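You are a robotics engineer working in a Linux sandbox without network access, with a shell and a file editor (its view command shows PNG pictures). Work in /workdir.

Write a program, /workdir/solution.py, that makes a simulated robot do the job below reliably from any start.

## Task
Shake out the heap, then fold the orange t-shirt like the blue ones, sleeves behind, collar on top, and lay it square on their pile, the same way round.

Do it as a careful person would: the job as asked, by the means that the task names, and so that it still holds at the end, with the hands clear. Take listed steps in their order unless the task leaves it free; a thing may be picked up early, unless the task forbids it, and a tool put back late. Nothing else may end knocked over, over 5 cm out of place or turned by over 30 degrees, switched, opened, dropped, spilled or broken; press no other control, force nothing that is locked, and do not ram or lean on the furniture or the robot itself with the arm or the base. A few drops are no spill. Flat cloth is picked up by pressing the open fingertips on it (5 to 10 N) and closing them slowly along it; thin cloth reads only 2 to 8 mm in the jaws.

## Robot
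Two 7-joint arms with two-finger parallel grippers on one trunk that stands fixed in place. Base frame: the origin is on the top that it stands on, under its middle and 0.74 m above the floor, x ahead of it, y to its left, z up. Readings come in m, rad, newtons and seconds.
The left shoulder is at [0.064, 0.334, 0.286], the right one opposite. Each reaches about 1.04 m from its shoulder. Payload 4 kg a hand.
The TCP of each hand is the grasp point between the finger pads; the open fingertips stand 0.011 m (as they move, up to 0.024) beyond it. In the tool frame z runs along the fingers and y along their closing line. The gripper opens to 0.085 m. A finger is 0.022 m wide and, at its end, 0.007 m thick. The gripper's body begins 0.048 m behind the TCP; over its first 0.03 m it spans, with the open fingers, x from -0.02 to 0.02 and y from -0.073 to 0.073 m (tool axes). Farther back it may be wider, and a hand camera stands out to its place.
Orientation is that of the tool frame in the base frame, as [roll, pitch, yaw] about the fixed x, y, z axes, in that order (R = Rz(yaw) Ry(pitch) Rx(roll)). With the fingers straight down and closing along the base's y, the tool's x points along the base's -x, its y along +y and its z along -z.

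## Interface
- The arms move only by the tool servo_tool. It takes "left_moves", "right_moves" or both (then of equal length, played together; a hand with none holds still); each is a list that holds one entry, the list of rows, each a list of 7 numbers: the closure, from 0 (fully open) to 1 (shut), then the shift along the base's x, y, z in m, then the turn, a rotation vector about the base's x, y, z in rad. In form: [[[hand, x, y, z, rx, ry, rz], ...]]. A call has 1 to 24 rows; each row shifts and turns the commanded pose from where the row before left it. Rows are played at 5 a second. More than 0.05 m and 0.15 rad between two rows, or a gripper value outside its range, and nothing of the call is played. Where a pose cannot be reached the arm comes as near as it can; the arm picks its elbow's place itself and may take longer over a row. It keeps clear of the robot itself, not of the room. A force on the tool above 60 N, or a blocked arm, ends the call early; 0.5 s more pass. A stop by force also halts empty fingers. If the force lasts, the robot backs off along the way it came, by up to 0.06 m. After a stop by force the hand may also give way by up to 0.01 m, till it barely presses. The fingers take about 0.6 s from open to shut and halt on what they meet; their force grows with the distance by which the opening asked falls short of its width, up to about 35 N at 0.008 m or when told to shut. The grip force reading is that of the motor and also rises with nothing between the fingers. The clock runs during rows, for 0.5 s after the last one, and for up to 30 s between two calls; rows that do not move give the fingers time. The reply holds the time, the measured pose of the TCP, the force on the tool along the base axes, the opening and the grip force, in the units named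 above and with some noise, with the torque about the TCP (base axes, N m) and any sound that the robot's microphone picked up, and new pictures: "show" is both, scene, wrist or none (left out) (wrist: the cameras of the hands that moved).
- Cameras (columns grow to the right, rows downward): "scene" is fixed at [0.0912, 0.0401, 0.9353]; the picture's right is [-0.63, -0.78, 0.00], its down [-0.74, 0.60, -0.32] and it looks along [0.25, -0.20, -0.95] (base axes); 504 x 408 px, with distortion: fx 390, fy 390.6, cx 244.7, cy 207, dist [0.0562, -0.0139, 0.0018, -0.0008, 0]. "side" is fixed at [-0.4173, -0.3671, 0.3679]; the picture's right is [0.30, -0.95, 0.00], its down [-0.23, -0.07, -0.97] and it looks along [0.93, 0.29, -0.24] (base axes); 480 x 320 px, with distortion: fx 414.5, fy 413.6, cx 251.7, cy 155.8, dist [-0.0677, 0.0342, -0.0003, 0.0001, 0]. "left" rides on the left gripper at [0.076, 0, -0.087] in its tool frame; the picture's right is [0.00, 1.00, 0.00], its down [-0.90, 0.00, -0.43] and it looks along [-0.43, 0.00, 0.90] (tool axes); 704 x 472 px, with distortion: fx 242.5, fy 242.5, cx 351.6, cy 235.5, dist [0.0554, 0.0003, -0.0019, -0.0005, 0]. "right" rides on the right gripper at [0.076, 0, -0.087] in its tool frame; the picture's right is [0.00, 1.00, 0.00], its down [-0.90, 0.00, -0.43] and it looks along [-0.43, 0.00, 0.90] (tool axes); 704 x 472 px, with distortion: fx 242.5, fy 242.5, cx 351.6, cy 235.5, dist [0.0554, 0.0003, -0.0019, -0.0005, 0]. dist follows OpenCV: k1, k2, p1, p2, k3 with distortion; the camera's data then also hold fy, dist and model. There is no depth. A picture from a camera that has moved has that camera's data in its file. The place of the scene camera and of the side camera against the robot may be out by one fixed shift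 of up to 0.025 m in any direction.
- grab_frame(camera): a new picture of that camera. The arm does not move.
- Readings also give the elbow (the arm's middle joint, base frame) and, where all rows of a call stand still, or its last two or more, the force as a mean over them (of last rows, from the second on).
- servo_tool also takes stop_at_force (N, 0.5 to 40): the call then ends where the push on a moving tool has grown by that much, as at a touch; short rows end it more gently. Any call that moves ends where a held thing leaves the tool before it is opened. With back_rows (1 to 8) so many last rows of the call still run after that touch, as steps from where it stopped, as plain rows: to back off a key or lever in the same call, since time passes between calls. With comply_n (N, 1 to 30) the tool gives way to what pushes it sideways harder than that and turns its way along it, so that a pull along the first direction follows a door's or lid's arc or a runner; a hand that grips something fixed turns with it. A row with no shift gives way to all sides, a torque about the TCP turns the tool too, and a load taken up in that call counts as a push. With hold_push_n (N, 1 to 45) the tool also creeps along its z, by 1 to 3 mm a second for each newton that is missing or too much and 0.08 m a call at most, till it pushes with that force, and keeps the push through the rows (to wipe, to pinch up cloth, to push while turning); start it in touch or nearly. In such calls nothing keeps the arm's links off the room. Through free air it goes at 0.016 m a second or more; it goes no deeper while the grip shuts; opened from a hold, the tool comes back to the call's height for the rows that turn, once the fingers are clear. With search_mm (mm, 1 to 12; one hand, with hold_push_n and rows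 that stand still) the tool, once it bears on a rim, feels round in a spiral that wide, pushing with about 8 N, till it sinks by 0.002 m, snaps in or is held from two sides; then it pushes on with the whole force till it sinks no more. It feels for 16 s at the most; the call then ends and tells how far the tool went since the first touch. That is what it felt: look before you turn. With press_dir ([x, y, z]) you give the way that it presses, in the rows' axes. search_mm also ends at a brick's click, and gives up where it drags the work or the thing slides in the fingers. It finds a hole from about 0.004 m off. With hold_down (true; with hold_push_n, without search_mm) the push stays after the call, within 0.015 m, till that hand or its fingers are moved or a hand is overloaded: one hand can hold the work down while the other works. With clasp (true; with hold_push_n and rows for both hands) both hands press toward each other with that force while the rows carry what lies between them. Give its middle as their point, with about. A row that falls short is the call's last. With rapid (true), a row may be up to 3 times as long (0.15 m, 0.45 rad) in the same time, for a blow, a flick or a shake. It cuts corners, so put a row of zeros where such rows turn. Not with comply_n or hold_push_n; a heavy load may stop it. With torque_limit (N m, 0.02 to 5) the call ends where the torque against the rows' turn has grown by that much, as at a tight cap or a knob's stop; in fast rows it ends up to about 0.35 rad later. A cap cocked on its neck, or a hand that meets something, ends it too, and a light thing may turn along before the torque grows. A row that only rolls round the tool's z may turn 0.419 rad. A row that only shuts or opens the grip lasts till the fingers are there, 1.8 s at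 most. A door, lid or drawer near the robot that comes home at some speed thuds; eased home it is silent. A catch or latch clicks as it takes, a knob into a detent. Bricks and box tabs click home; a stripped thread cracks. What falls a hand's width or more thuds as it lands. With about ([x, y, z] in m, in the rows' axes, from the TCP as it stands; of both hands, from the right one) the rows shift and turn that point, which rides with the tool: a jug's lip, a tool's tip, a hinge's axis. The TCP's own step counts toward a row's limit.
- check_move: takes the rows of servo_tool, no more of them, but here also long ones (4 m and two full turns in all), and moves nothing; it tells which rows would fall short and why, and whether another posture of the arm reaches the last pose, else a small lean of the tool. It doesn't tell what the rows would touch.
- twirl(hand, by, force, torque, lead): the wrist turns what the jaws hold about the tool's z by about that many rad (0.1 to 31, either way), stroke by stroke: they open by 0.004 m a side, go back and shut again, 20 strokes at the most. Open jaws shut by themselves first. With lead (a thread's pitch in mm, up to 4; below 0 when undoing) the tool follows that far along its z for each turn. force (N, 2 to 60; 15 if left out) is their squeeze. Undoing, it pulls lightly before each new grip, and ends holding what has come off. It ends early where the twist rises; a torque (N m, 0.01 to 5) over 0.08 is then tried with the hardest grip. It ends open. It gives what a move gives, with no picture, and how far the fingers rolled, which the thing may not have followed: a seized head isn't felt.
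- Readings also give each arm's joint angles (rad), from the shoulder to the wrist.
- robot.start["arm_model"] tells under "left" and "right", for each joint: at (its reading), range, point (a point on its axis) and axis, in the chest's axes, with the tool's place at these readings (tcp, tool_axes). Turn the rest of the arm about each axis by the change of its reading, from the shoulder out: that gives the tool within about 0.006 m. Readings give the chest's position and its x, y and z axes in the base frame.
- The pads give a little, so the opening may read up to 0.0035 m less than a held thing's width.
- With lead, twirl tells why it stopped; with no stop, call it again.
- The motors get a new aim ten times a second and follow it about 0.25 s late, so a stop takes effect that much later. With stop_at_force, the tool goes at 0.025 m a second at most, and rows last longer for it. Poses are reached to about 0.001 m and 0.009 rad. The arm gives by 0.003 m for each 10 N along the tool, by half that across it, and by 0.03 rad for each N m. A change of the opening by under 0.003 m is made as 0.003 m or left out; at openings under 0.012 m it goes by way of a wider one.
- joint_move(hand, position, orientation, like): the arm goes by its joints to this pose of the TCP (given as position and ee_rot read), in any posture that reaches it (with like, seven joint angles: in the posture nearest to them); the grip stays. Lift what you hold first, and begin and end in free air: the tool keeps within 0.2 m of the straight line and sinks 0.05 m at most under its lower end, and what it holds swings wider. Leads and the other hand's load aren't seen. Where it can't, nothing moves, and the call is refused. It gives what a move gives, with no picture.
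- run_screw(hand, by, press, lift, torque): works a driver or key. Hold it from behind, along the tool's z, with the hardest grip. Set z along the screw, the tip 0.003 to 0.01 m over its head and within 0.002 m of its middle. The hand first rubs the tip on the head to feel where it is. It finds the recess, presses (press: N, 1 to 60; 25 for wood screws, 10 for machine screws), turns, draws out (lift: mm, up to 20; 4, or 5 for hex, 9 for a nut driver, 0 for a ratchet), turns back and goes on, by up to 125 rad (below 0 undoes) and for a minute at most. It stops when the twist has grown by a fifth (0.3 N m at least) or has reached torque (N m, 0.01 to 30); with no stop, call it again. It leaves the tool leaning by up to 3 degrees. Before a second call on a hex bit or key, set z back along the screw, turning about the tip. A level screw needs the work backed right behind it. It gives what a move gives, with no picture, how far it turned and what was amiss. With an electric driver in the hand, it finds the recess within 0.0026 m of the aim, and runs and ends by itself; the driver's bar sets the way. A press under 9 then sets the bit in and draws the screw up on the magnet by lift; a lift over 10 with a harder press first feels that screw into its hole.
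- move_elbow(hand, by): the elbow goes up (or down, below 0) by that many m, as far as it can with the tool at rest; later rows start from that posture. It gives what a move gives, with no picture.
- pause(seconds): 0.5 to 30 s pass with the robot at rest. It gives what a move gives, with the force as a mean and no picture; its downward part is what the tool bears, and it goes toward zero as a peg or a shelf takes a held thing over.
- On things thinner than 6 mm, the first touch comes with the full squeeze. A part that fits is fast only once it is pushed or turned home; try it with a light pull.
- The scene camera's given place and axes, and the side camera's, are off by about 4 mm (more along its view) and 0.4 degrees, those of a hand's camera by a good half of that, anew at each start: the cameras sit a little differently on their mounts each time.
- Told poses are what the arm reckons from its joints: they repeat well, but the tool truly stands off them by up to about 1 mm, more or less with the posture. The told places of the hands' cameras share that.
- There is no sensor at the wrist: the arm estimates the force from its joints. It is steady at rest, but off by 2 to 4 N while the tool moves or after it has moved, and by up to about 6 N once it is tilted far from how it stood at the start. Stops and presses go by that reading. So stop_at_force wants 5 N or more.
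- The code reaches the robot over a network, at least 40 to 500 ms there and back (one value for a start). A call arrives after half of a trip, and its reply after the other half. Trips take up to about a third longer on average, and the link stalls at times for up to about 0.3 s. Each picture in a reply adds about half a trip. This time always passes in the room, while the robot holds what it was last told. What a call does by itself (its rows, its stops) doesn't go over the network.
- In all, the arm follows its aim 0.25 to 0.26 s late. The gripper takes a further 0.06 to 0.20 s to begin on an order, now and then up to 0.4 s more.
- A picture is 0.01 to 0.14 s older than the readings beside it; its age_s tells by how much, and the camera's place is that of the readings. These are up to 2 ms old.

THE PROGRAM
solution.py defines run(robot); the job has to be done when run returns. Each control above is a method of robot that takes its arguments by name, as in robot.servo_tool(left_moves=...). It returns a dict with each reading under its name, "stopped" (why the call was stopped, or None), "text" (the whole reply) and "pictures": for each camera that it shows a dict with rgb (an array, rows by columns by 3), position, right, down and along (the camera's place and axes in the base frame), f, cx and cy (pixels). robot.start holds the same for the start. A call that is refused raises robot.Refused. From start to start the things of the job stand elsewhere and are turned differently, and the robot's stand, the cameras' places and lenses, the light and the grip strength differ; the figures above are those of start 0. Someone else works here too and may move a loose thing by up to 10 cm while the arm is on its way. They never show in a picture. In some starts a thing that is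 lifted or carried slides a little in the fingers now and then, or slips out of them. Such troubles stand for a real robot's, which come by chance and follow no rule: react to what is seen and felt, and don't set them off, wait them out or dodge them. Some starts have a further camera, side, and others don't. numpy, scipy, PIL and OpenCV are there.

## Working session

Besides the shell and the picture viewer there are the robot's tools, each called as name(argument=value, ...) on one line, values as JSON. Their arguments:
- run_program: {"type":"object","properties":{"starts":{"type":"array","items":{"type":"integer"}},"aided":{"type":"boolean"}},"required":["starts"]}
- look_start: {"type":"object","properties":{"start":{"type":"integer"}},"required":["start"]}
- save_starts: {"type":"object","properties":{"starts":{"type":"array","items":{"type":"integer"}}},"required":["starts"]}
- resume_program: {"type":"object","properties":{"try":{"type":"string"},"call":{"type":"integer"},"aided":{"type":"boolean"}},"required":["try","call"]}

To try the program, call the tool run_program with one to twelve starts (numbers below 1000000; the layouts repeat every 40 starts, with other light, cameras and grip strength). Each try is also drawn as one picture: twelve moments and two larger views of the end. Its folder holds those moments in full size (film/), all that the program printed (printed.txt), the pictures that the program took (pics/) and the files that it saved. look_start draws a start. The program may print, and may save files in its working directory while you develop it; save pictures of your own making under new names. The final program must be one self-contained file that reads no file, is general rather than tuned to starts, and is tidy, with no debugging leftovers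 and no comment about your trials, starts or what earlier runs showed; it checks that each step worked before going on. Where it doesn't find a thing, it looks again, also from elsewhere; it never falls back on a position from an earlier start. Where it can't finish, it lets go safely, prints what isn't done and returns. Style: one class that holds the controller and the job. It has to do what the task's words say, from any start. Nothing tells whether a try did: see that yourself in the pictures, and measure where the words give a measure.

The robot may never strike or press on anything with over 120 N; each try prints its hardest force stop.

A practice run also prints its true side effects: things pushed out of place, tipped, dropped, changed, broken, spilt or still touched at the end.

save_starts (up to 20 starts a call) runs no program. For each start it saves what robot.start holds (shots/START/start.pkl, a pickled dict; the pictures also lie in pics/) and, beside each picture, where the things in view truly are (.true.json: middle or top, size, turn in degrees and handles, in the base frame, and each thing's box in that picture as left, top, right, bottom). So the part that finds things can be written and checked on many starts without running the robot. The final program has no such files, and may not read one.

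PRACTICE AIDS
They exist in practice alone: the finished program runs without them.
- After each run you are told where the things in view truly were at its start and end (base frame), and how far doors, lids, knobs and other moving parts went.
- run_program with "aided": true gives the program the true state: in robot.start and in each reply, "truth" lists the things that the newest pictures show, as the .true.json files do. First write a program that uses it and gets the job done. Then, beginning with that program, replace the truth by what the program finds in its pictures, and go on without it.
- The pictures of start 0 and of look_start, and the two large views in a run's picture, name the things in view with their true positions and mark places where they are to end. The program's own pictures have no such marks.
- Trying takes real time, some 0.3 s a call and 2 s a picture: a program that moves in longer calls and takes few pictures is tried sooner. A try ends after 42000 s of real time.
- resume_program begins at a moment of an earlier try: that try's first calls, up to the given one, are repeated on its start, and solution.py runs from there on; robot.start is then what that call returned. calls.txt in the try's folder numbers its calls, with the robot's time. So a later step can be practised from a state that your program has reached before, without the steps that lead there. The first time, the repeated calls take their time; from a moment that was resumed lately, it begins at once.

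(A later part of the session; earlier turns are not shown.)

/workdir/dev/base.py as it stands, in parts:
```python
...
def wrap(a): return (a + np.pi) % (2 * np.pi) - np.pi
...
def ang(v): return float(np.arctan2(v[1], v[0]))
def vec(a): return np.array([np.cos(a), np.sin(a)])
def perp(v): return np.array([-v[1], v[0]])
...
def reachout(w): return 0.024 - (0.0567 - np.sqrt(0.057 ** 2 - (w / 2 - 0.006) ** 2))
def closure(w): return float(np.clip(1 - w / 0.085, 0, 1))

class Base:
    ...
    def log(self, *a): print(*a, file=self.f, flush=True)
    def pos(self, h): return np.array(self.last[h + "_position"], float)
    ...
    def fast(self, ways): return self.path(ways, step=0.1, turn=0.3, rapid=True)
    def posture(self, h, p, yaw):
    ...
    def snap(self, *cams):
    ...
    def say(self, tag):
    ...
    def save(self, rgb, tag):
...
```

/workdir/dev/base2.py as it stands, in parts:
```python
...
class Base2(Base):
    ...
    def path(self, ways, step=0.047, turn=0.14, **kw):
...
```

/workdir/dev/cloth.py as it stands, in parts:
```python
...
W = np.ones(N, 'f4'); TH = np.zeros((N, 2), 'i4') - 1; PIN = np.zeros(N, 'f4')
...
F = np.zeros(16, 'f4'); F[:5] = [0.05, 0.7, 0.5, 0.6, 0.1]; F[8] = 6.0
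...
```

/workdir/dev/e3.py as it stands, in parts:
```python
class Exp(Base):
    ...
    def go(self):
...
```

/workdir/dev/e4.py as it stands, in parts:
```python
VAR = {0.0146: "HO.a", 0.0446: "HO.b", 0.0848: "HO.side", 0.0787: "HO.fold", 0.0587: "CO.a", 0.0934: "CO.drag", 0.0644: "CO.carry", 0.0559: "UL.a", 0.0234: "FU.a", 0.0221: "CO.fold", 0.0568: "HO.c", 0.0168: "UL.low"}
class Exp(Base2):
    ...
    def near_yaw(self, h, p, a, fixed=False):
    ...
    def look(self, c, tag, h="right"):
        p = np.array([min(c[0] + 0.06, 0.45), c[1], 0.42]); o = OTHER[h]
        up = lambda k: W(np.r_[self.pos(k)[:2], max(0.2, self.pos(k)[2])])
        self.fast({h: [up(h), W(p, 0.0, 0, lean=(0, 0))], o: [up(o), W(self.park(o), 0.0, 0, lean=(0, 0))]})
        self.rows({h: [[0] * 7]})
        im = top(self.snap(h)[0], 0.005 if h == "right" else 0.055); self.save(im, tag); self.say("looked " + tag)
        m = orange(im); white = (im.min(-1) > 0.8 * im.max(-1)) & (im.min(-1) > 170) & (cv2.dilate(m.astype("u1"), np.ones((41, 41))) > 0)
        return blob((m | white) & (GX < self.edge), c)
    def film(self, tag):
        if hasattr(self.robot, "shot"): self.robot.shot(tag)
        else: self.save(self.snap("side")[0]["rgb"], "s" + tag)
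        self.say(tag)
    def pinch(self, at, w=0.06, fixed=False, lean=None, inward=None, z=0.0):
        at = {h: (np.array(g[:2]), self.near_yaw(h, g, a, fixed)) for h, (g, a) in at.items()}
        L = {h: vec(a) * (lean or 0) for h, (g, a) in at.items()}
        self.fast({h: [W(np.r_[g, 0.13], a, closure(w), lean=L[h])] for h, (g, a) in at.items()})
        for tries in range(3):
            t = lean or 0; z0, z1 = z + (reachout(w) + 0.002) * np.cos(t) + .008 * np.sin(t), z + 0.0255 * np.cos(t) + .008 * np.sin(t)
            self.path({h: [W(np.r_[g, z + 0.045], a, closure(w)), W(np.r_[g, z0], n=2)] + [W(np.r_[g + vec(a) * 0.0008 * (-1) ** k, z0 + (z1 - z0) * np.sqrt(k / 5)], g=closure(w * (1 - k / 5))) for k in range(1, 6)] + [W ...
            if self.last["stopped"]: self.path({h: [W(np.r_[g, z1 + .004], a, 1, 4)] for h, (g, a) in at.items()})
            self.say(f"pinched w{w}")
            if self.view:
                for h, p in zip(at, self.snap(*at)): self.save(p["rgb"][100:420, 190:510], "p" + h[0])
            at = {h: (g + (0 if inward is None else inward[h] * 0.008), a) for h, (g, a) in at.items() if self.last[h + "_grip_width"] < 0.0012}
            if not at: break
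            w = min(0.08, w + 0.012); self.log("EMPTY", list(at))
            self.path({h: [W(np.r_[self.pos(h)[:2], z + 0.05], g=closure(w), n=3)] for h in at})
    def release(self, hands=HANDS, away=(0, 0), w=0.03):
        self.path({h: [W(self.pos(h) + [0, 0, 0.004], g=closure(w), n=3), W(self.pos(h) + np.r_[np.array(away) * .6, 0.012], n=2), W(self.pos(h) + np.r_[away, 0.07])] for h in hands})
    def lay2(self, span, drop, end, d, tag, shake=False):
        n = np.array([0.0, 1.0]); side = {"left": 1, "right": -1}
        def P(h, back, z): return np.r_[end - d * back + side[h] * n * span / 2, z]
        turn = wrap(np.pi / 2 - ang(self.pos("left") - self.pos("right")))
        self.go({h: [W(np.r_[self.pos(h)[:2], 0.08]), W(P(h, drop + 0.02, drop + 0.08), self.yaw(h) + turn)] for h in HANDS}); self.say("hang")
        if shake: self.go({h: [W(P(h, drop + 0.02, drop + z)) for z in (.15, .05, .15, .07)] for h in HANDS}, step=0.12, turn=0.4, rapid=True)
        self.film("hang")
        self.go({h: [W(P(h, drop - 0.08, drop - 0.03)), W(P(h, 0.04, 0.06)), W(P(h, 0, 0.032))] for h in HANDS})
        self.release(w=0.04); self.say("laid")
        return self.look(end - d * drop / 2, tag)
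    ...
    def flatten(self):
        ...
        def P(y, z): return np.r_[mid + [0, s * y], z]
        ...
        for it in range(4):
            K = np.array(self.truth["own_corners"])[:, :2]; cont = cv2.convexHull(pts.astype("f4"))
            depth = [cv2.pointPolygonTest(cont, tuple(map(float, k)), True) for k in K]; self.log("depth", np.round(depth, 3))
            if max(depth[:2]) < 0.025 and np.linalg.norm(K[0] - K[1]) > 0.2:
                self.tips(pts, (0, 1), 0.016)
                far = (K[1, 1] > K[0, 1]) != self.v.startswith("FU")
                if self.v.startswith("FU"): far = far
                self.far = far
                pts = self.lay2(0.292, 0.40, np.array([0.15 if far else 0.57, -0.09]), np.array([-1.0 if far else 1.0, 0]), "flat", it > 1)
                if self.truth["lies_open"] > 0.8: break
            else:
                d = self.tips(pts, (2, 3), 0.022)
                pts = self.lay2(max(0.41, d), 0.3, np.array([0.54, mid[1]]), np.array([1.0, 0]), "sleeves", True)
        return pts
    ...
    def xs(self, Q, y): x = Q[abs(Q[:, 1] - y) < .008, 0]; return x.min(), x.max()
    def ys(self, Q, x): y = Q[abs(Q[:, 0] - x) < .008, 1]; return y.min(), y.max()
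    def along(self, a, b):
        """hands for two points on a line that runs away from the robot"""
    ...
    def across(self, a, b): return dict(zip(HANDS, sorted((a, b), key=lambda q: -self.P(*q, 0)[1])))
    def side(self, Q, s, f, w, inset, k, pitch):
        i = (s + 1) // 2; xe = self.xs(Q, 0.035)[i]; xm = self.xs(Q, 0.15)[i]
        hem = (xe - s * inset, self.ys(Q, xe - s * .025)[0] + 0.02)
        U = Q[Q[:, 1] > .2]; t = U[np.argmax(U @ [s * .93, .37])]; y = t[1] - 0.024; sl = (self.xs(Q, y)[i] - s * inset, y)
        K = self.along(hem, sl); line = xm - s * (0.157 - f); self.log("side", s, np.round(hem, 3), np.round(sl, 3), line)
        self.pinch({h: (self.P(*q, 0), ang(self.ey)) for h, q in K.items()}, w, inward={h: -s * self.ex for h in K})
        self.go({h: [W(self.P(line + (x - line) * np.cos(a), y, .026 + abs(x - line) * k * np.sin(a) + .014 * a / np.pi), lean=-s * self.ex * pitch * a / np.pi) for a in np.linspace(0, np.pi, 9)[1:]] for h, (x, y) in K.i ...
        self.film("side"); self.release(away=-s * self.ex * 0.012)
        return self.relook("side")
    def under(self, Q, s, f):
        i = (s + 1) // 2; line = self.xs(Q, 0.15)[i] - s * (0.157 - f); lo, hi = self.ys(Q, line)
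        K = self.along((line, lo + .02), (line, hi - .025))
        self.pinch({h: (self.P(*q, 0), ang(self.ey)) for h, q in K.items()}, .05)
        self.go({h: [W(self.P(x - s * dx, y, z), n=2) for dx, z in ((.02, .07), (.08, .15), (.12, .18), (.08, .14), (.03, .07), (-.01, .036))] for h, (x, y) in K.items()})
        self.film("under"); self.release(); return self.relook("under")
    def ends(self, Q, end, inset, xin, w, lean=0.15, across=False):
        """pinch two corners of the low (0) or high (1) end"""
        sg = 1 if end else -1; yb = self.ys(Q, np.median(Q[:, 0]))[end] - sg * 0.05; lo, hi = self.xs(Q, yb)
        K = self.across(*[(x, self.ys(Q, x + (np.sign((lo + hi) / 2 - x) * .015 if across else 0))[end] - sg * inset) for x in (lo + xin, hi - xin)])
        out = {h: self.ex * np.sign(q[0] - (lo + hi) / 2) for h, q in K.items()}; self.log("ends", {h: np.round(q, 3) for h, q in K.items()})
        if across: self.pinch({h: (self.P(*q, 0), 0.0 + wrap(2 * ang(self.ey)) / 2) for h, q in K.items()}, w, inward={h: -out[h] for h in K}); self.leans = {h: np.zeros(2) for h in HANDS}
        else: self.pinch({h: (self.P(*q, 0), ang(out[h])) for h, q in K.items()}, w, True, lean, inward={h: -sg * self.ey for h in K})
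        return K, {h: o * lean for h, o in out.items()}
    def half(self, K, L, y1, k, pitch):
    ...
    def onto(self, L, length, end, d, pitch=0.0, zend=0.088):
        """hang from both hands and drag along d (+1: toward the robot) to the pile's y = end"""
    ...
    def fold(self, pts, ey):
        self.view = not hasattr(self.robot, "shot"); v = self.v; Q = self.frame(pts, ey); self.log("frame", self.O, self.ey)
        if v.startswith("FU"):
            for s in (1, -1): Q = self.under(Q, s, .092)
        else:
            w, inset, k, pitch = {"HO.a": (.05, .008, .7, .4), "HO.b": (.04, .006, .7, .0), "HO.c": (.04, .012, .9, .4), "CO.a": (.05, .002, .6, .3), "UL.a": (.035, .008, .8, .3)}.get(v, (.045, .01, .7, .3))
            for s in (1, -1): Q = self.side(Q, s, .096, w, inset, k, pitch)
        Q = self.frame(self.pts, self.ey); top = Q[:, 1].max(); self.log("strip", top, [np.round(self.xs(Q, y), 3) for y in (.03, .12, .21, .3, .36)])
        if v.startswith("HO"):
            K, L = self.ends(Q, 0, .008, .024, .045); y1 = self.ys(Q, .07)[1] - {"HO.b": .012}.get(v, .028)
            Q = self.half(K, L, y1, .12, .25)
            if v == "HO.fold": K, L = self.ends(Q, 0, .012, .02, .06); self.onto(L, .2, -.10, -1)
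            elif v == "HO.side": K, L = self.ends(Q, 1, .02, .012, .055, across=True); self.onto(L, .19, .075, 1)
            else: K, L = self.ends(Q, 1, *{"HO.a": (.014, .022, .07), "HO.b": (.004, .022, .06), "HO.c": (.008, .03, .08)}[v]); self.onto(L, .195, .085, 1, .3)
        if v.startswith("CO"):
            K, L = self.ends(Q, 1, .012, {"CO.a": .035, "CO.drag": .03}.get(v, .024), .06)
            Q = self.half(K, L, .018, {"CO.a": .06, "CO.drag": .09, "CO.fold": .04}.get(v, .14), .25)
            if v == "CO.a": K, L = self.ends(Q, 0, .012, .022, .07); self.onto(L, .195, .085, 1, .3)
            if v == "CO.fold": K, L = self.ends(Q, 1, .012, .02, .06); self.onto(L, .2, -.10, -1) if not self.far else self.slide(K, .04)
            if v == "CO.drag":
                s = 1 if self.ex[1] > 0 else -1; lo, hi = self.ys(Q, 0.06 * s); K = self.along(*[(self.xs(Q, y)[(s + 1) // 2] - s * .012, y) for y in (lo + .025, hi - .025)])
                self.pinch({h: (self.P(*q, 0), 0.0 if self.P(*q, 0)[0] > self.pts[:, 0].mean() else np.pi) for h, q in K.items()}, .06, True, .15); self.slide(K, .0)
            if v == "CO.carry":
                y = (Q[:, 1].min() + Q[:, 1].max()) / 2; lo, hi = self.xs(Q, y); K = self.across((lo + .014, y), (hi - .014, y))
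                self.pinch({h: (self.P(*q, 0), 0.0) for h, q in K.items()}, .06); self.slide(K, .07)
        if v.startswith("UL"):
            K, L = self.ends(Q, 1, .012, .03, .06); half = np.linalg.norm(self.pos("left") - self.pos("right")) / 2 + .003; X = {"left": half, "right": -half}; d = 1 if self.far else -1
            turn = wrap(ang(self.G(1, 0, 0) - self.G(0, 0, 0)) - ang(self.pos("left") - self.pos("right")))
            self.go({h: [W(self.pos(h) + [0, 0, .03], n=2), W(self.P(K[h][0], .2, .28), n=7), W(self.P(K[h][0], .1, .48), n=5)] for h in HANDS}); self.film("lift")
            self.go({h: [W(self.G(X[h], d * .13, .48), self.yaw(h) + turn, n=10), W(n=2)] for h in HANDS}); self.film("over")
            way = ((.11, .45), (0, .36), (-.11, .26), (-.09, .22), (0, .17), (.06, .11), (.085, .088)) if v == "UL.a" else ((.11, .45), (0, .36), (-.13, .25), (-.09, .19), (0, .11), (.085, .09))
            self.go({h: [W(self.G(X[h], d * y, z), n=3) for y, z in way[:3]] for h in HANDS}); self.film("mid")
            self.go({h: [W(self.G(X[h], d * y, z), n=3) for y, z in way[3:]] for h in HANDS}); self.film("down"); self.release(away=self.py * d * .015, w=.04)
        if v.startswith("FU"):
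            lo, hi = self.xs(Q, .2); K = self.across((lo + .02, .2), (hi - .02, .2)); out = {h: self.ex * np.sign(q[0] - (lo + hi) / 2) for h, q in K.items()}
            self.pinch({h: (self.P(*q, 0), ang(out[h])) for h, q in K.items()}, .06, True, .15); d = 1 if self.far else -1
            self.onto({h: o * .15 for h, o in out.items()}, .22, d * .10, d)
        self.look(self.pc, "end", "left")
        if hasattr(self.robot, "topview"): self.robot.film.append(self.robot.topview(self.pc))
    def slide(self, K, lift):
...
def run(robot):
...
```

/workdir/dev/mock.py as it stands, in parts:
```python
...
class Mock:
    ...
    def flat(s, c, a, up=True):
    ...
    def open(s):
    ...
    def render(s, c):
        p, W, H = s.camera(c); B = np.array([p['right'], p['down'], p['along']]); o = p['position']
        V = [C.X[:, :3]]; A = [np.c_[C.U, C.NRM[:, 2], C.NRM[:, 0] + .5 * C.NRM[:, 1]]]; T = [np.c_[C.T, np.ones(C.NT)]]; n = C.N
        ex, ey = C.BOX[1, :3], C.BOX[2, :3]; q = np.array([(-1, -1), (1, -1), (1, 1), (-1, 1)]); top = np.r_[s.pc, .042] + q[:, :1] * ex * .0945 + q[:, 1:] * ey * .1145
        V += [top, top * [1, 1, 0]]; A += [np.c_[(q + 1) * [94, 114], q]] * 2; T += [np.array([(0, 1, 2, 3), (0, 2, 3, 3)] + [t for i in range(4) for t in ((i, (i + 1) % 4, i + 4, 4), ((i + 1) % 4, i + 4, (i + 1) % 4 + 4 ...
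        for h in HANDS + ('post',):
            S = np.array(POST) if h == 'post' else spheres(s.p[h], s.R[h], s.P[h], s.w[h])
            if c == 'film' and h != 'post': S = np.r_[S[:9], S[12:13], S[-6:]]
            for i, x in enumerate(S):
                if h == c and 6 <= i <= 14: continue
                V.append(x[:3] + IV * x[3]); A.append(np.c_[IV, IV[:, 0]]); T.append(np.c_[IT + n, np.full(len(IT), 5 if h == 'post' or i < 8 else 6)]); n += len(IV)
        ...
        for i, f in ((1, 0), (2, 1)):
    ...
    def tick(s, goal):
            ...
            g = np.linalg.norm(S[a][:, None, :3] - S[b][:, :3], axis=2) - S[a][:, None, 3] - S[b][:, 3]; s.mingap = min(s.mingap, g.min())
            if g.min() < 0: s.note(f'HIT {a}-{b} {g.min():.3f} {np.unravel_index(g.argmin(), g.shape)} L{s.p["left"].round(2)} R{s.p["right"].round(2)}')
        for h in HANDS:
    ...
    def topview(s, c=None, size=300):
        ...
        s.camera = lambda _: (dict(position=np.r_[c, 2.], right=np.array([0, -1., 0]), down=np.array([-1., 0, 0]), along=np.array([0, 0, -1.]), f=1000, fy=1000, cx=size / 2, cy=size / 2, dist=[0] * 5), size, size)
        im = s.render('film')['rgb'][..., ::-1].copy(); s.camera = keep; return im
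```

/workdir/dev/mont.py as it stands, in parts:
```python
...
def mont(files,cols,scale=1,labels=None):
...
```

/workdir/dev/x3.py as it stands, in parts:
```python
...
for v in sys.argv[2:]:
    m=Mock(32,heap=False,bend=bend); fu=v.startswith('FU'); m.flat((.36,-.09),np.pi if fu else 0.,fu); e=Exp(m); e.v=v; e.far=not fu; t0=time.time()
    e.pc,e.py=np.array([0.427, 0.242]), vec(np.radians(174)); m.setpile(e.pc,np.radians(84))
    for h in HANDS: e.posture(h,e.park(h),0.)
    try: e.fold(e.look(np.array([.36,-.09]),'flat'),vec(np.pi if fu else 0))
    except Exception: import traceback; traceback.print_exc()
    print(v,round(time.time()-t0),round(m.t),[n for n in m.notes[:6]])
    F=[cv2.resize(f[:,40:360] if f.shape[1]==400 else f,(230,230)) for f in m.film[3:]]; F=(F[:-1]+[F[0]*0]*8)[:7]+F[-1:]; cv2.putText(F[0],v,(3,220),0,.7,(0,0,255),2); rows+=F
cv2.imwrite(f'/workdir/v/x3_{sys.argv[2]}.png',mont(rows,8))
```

View /workdir/v/x3_HO.a.png

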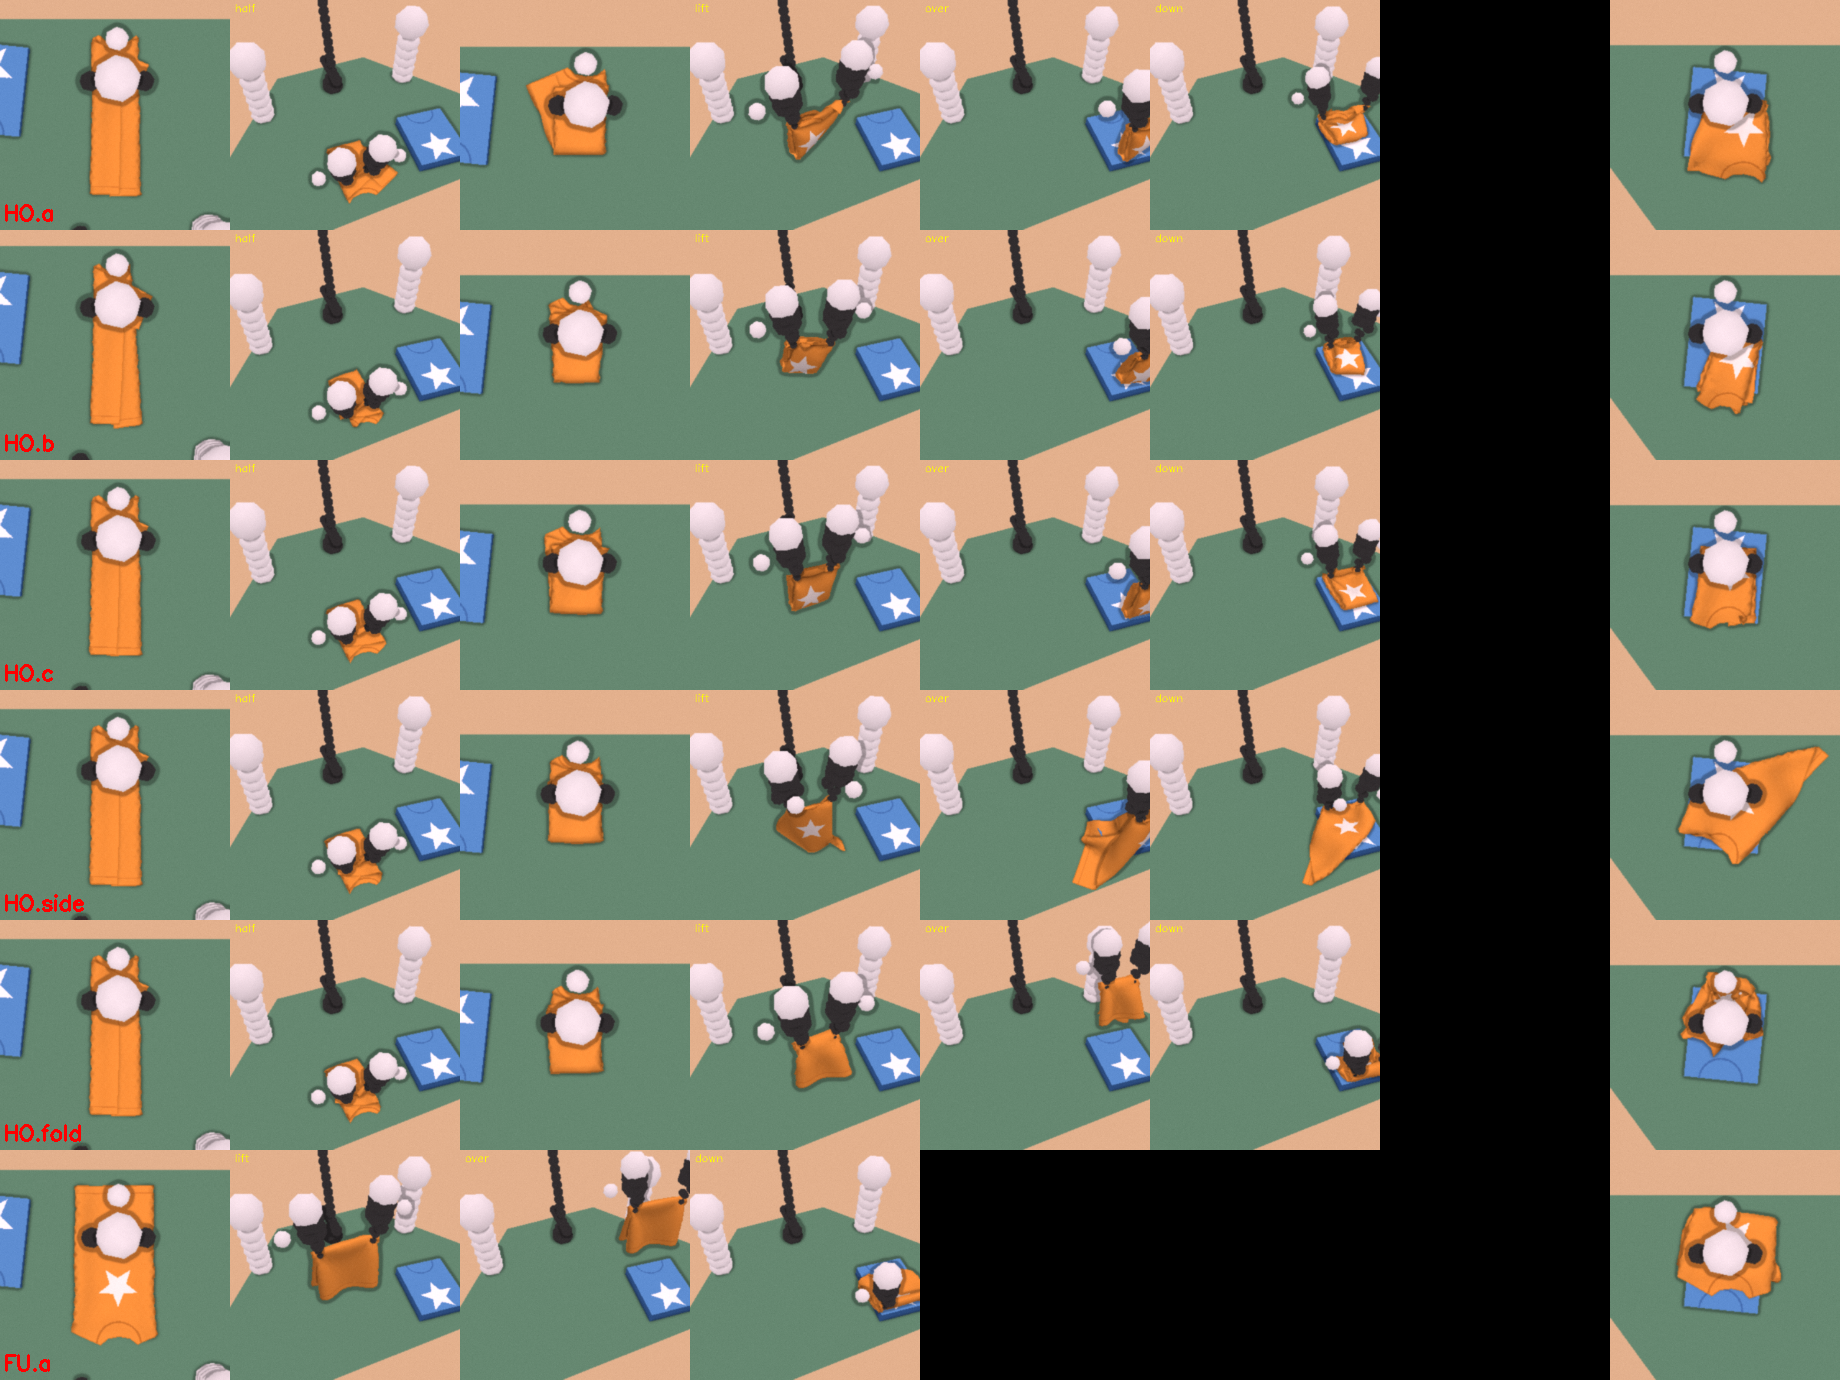

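```bash
cd /workdir; python3 - <<'E'
import re
s=open('dev/e4.py').read()
a=s.index("    def pinch("); b=s.index("    def release(")
s=s[:a]+'''    def pinch(self, at, w=0.06, fixed=False, lean=None, inward=None, z=0.0, still=0.0):
        """still = 1: the inner finger stays at the given point"""
        at = {h: (np.array(g[:2]), self.near_yaw(h, g, a, fixed)) for h, (g, a) in at.items()}
        L = {h: vec(a) * (lean or 0) for h, (g, a) in at.items()}
        for tries in range(3):
            t = lean or 0; z0, z1 = z + (reachout(w) + 0.002) * np.cos(t) + .008 * np.sin(t), z + 0.0255 * np.cos(t) + .008 * np.sin(t)
            off = {h: vec(a) * .022 * np.sin(t) for h, (g, a) in at.items()}
            out = {h: -perp(vec(a)) * np.sign(perp(vec(a)) @ inward[h]) * still * w / 2 for h, (g, a) in at.items()}
            if not tries: self.fast({h: [W(np.r_[g + out[h] + off[h], 0.13], a, closure(w), lean=L[h])] for h, (g, a) in at.items()})
            self.path({h: [W(np.r_[g + out[h] + off[h], z + 0.05], a, closure(w)), W(np.r_[g + out[h] + off[h], z0], n=2)] + [W(np.r_[g + off[h] + out[h] * (1 - k / 5) + vec(a) * 0.0008 * (-1) ** k, z0 + (z1 - z0) * np.sqrt(k / 5)], g=closure(w * (1 - k / 5))) for k in range(1, 6)] + [W(np.r_[g + off[h], z1], n=2)] for h, (g, a) in at.items()})
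            if self.last["stopped"]: self.path({h: [W(np.r_[g, z1 + .004], a, 1, 4)] for h, (g, a) in at.items()})
            self.say(f"pinched w{w} still {still}")
            if self.view:
                for h, p in zip(at, self.snap(*at)): self.save(p["rgb"][100:420, 190:510], "p" + h[0])
            at = {h: (g + inward[h] * (0.008 if not still or tries else 0), a) for h, (g, a) in at.items() if self.last[h + "_grip_width"] < 0.0012}
            if not at: break
            w = min(0.08, w + 0.012); still = 0; self.log("EMPTY", list(at))
            self.path({h: [W(np.r_[self.pos(h)[:2], z + 0.05], g=closure(w), n=3)] for h in at})
'''+s[b:]
s=s.replace('''self.say("looked " + tag)
''','''self.say("looked " + tag)
        for k in (h, o):
            if abs(self.last[k + "_joint angles"][2]) > 0.3: self.posture(k, self.pos(k), 0.0)
''')
s=s.replace('w, inward={h: -s * self.ex for h in K})\n        self.go({h: [W(self.P(line','w, inward={h: -s * self.ex for h in K}, still=still)\n        self.go({h: [W(self.P(line')
s=s.replace('def side(self, Q, s, f, w, inset, k, pitch):','def side(self, Q, s, f, w, inset, k, pitch, still):').replace('line = xm - s * (0.157 - f);','line = xm - s * (0.157 - f - (1 - still) * w * .3 + pitch * .01);')
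s=s.replace('''for h, q in K.items()}, .05)
        self.go({h: [W(self.P(x - s * dx''','''for h, q in K.items()}, .05, inward={h: -s * self.ex for h in K})
        self.go({h: [W(self.P(x - s * dx''')
s=s.replace('lean=0.15, across=False):','lean=0.15, across=False, still=1):').replace('w, inward={h: -out[h] for h in K}); self.leans','w, inward={h: -out[h] for h in K}, still=still); self.leans').replace('inward={h: -sg * self.ey for h in K})','inward={h: -sg * self.ey for h in K}, still=still)')
s=s.replace('''            w, inset, k, pitch = {"HO.a": (.05, .008, .7, .4), "HO.b": (.04, .006, .7, .0), "HO.c": (.04, .012, .9, .4), "CO.a": (.05, .002, .6, .3), "UL.a": (.035, .008, .8, .3)}.get(v, (.045, .01, .7, .3))
            for s in (1, -1): Q = self.side(Q, s, .096, w, inset, k, pitch)''','''            par = {"HO.a": (.04, .026, .7, .4, 1), "HO.b": (.04, .006, .7, .0, 0), "HO.c": (.03, .026, .9, .4, 1), "HO.d": (.035, .02, .7, 0, 1), "CO.a": (.04, .01, .6, .3, 0), "UL.a": (.03, .02, .8, .3, 1), "HO.side": (.04, .032, .8, .3, 1)}.get(v, (.036, .026, .7, .3, 1))
            for s in (1, -1): Q = self.side(Q, s, .102, *par)''')
s=s.replace('"HO.fold"','"HO.d"')
a=s.index('        if v.startswith("HO"):'); b=s.index('        if v.startswith("UL"):')
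s=s[:a]+'''        if v.startswith("HO"):
            dep = {"HO.b": .02, "HO.c": .03}.get(v, .026); K, L = self.ends(Q, 0, dep, .022, .04); y1 = self.ys(Q, .07)[1] - dep - {"HO.a": .012, "HO.d": .02}.get(v, .0)
            Q = self.half(K, L, y1, .12, .25)
            if v == "HO.side": K, L = self.ends(Q, 1, .018, .03, .05, across=True); self.onto(L, .2, .075, 1)
            else:
                dep, w, still = {"HO.a": (.04, .06, 1), "HO.b": (.01, .06, 0), "HO.c": (.03, .05, 1), "HO.d": (.05, .06, 1)}[v]
                K, L = self.ends(Q, 1, dep, .022, w, still=still); self.onto(L, .21 - max(dep, .03), .105 - max(dep, .03), 1, .3)
        if v.startswith("CO"):
            K, L = self.ends(Q, 1, .035, {"CO.a": .038, "CO.drag": .03}.get(v, .024), .05)
            Q = self.half(K, L, .04, {"CO.a": .06, "CO.drag": .09, "CO.fold": .04}.get(v, .14), .25)
            if v == "CO.a": K, L = self.ends(Q, 0, .04, .022, .06); self.onto(L, .17, .065, 1, .3)
            if v == "CO.fold": K, L = self.ends(Q, 1, .03, .02, .05); self.slide(K, .0)
            if v == "CO.drag":
                s = 1 if self.ex[1] > 0 else -1; lo, hi = self.ys(Q, 0.06 * s); K = self.along(*[(self.xs(Q, y)[(s + 1) // 2] - s * .03, y) for y in (lo + .025, hi - .025)])
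                self.pinch({h: (self.P(*q, 0), 0.0) for h, q in K.items()}, .05, inward={h: -s * self.ex for h in K}, still=1); self.slide(K, .0)
            if v == "CO.carry":
                y = (Q[:, 1].min() + Q[:, 1].max()) / 2; lo, hi = self.xs(Q, y); K = self.across((lo + .022, y), (hi - .022, y))
                self.pinch({h: (self.P(*q, 0), 0.0) for h, q in K.items()}, .045, inward={h: -np.sign(q[0]) * self.ex for h, q in K.items()}, still=1); self.slide(K, .06)
'''+s[b:]
s=s.replace('K, L = self.ends(Q, 1, .012, .03, .06); half','K, L = self.ends(Q, 1, .035, .03, .05); half')
s=s.replace('((.11, .45), (0, .36), (-.11, .26), (-.09, .22), (0, .17), (.06, .11), (.085, .088)) if v == "UL.a" else ((.11, .45), (0, .36), (-.13, .25), (-.09, .19), (0, .11), (.085, .09))','((.12, .44), (0, .34), (-.11, .24), (-.09, .21), (0, .16), (.05, .11), (.07, .088)) if v == "UL.a" else ((.13, .44), (0, .33), (-.13, .23), (-.09, .17), (0, .11), (.07, .09))')
s=s.replace('for h, q in K.items()}, .06, True, .15); d = 1','for h, q in K.items()}, .05, True, .15, {h: -o for h, o in out.items()}); d = 1')
s=s.replace('np.array([0.15 if far else 0.57, -0.09])','np.array([0.185 if far else 0.585, -0.08])')
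open('dev/e4.py','w').write(s)
s=open('dev/mock.py').read()
s=s.replace("            if c == 'film' and h != 'post'","            if c == 'top': continue\n            if c == 'film' and h != 'post'").replace("im = s.render('film')['rgb'][..., ::-1].copy(); s.camera = keep","im = s.render('top')['rgb'][..., ::-1].copy(); s.camera = keep")
s=s.replace("{np.unravel_index(g.argmin(), g.shape)}","{divmod(int(g.argmin()), g.shape[1])}")
open('dev/mock.py','w').write(s)
s=open('dev/x3.py').read().replace('.36,-.09','.38,-.08').replace('HO.fold','HO.d').replace('[:7]+F[-1:]','[:6]+F[-1:]').replace('mont(rows,8)','mont(rows,7,.85)')
open('dev/x3.py','w').write(s)
E
python3 dev/x3.py .015 HO.a HO.b HO.c HO.d HO.side FU.a > /tmp/a.txt 2>&1 & python3 dev/x3.py .015 CO.a CO.drag CO.carry CO.fold UL.a UL.low | cut -c1-420; wait; cut -c1-420 /tmp/a.txt
```

```text
CO.a 37 132 [(48.9, 'press left 65 N at [0.478 0.118 0.047]'), (49.0, 'press left 86 N at [0.478 0.118 0.04 ]'), (49.1, 'press left 107 N at [0.478 0.118 0.034]'), (49.2, 'press left 128 N at [0.478 0.118 0.028]'), (49.3, 'press left 138 N at [0.478 0.118 0.025]'), (100.3, 'press right 30 N at [ 0.181 -0.216  0.022]')]
CO.drag 50 127 [(48.3, 'press left 66 N at [0.474 0.134 0.047]'), (48.4, 'press left 87 N at [0.474 0.134 0.041]'), (48.5, 'press left 108 N at [0.474 0.134 0.034]'), (48.6, 'press left 128 N at [0.474 0.134 0.028]'), (48.7, 'press left 138 N at [0.474 0.133 0.025]'), (48.8, 'press left 140 N at [0.473 0.131 0.025]')]
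CO.carry 50 120 [(48.3, 'press left 66 N at [0.474 0.134 0.047]'), (48.4, 'press left 87 N at [0.474 0.134 0.041]'), (48.5, 'press left 108 N at [0.474 0.134 0.034]'), (48.6, 'press left 128 N at [0.474 0.134 0.028]'), (48.7, 'press left 138 N at [0.474 0.133 0.025]'), (48.8, 'press left 140 N at [0.473 0.131 0.025]')]
CO.fold 60 127 [(48.3, 'press left 66 N at [0.474 0.134 0.047]'), (48.4, 'press left 87 N at [0.474 0.134 0.041]'), (48.5, 'press left 108 N at [0.474 0.134 0.034]'), (48.6, 'press left 128 N at [0.474 0.134 0.028]'), (48.7, 'press left 138 N at [0.474 0.133 0.025]'), (48.8, 'press left 140 N at [0.473 0.131 0.025]')]
UL.a 42 105 [(48.2, 'press left 25 N at [0.476 0.137 0.06 ]'), (48.3, 'press left 68 N at [0.476 0.137 0.047]'), (48.4, 'press left 88 N at [0.476 0.137 0.041]'), (48.5, 'press left 108 N at [0.476 0.137 0.035]'), (48.6, 'press left 128 N at [0.476 0.137 0.029]'), (48.7, 'press left 139 N at [0.476 0.136 0.026]')]
UL.low 28 105 [(48.3, 'press left 66 N at [0.474 0.134 0.047]'), (48.4, 'press left 87 N at [0.474 0.134 0.041]'), (48.5, 'press left 108 N at [0.474 0.134 0.034]'), (48.6, 'press left 128 N at [0.474 0.134 0.028]'), (48.7, 'press left 138 N at [0.474 0.133 0.025]'), (48.8, 'press left 140 N at [0.473 0.131 0.025]')]
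HO.a 34 137 [(48.3, 'press left 65 N at [0.474 0.136 0.047]'), (48.4, 'press left 86 N at [0.474 0.136 0.04 ]'), (48.5, 'press left 107 N at [0.474 0.136 0.034]'), (48.6, 'press left 128 N at [0.474 0.136 0.028]'), (48.7, 'press left 138 N at [0.474 0.135 0.025]'), (48.8, 'press left 140 N at [0.473 0.133 0.025]')]
HO.b 72 117 [(41.9, 'press left 65 N at [0.478 0.118 0.047]'), (42.0, 'press left 86 N at [0.478 0.118 0.04 ]'), (42.1, 'press left 107 N at [0.478 0.118 0.034]'), (42.2, 'press left 128 N at [0.478 0.118 0.028]'), (42.3, 'press left 139 N at [0.478 0.118 0.025]')]
HO.c 42 130 [(48.2, 'press left 25 N at [0.474 0.131 0.06 ]'), (48.3, 'press left 68 N at [0.474 0.131 0.047]'), (48.4, 'press left 88 N at [0.474 0.131 0.041]'), (48.5, 'press left 108 N at [0.474 0.131 0.035]'), (48.6, 'press left 128 N at [0.474 0.131 0.029]'), (48.7, 'press left 139 N at [0.474 0.13  0.026]')]
HO.d 78 116 [(27.2, 'HIT left-right -0.000 (11, 23) L[ 0.19 -0.23  0.12] R[ 0.48 -0.3   0.12]'), (41.3, 'press left 67 N at [0.476 0.139 0.047]'), (41.4, 'press left 87 N at [0.476 0.139 0.041]'), (41.5, 'press left 108 N at [0.476 0.139 0.034]'), (41.6, 'press left 128 N at [0.476 0.139 0.028]'), (41.7, 'press left 138 N at [0.476 0.139 0.025]')]
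HO.side 37 135 [(48.3, 'press left 65 N at [0.478 0.13  0.047]'), (48.4, 'press left 86 N at [0.478 0.13  0.04 ]'), (48.5, 'press left 107 N at [0.478 0.13  0.034]'), (48.6, 'press left 128 N at [0.478 0.13  0.028]'), (48.7, 'press left 138 N at [0.478 0.129 0.025]'), (48.8, 'press left 140 N at [0.477 0.127 0.025]')]
FU.a 19 75 []
```

View /workdir/v/x3_HO.a.png

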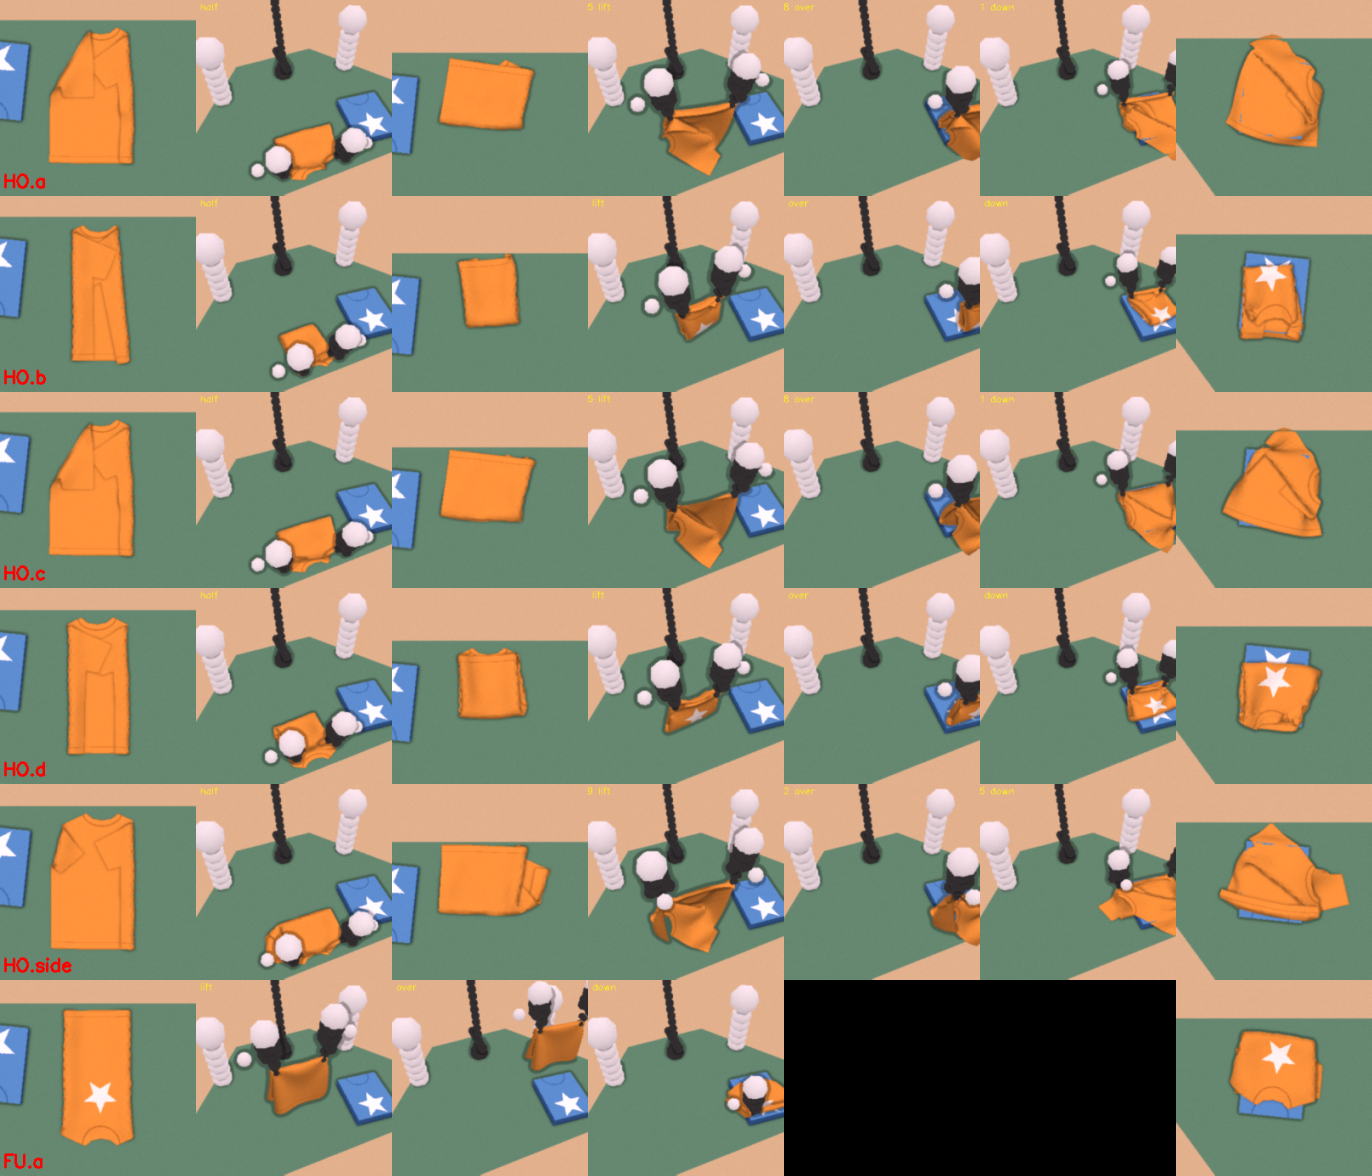

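View /workdir/v/x3_CO.a.png

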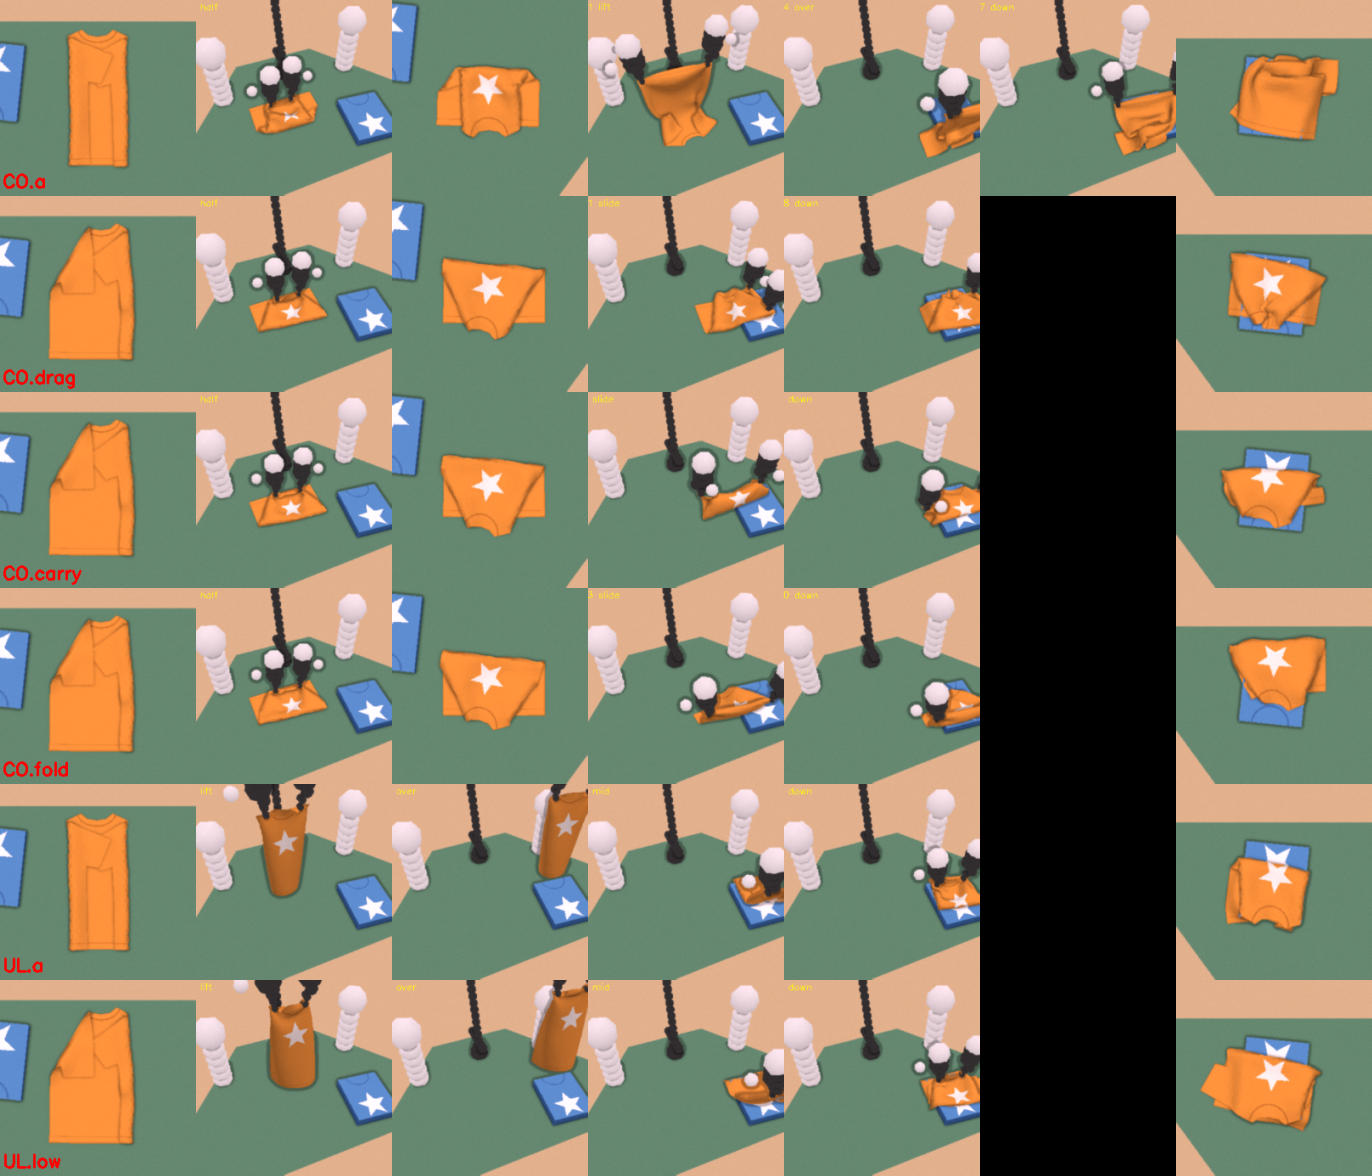

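```bash
cd /workdir; python3 - <<'E'
s=open('dev/e4.py').read()
s=s.replace('n = np.array([0.0, 1.0]); side','n = perp(d) * np.sign(d[0]); side').replace('wrap(np.pi / 2 - ang(self.pos("left") - self.pos("right")))\n        self.go({h: [W(np.r_[self.pos(h)[:2], 0.08])','wrap(ang(n) - ang(self.pos("left") - self.pos("right")))\n        self.go({h: [W(np.r_[self.pos(h)[:2], 0.08])')
s=s.replace('np.array([0.185 if far else 0.585, -0.08]), np.array([-1.0 if far else 1.0, 0])','np.array([0.185, -0.08] if far else [0.585, -0.1]), -vec(-.14) if far else vec(-.1)')
s=s.replace('self.side(Q, s, .102, *par)','self.side(Q, s, {"HO.b": .1, "HO.d": .1, "UL.a": .1}.get(v, .094), *par)').replace(' + pitch * .01);',');')
s=s.replace('''    def film(self, tag):
''','''    def film(self, tag):
        if time.time() - self.t0 > 8400: raise RuntimeError("out of time")
''')
open('dev/e4.py','w').write(s)
s=open('dev/x3.py').read().replace("m.flat((.38,-.08),np.pi if fu else 0.,fu)","m.flat((.38,-.11),np.pi if fu else -.14,fu)").replace("vec(np.pi if fu else 0)","vec(np.pi if fu else -.14)")
open('dev/x3.py','w').write(s)
E
cat > dev/x4.py <<'E'
import sys,time; sys.path.insert(0,'/workdir/dev')
from mock import *; from mont import mont
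for f in ('base','base2','vis','e4'): exec(open(f'/workdir/dev/{f}.py').read())
os.makedirs('/tmp/x4',exist_ok=True); os.chdir('/tmp/x4'); m=Mock(32,bend=.018); run(m); print(m.notes[:8],m.t)
import glob; cv2.imwrite('/workdir/v/a.png',mont([cv2.imread(f)[50:400,150:620] for f in sorted(glob.glob('m*png'))],6,.55))
E
rm -rf /tmp/x4; python3 dev/x4.py > /tmp/a.txt 2>&1 & python3 dev/x3.py .015 HO.a HO.c HO.side CO.drag CO.carry CO.fold UL.low | cut -c1-420; wait; cut -c1-1000 /tmp/a.txt; grep -v truth /tmp/x4/log.txt | cut -c1-150 | tail -30
```

```text
HO.a 63 145 []
HO.c 52 138 []
HO.side 65 124 []
CO.drag 50 114 []
CO.carry 29 113 []
CO.fold 47 120 []
UL.low 38 91 []
Still running in the background as job /tmp/bash_jobs.1000/04c4b7a6bc0d (pid 3350).
```

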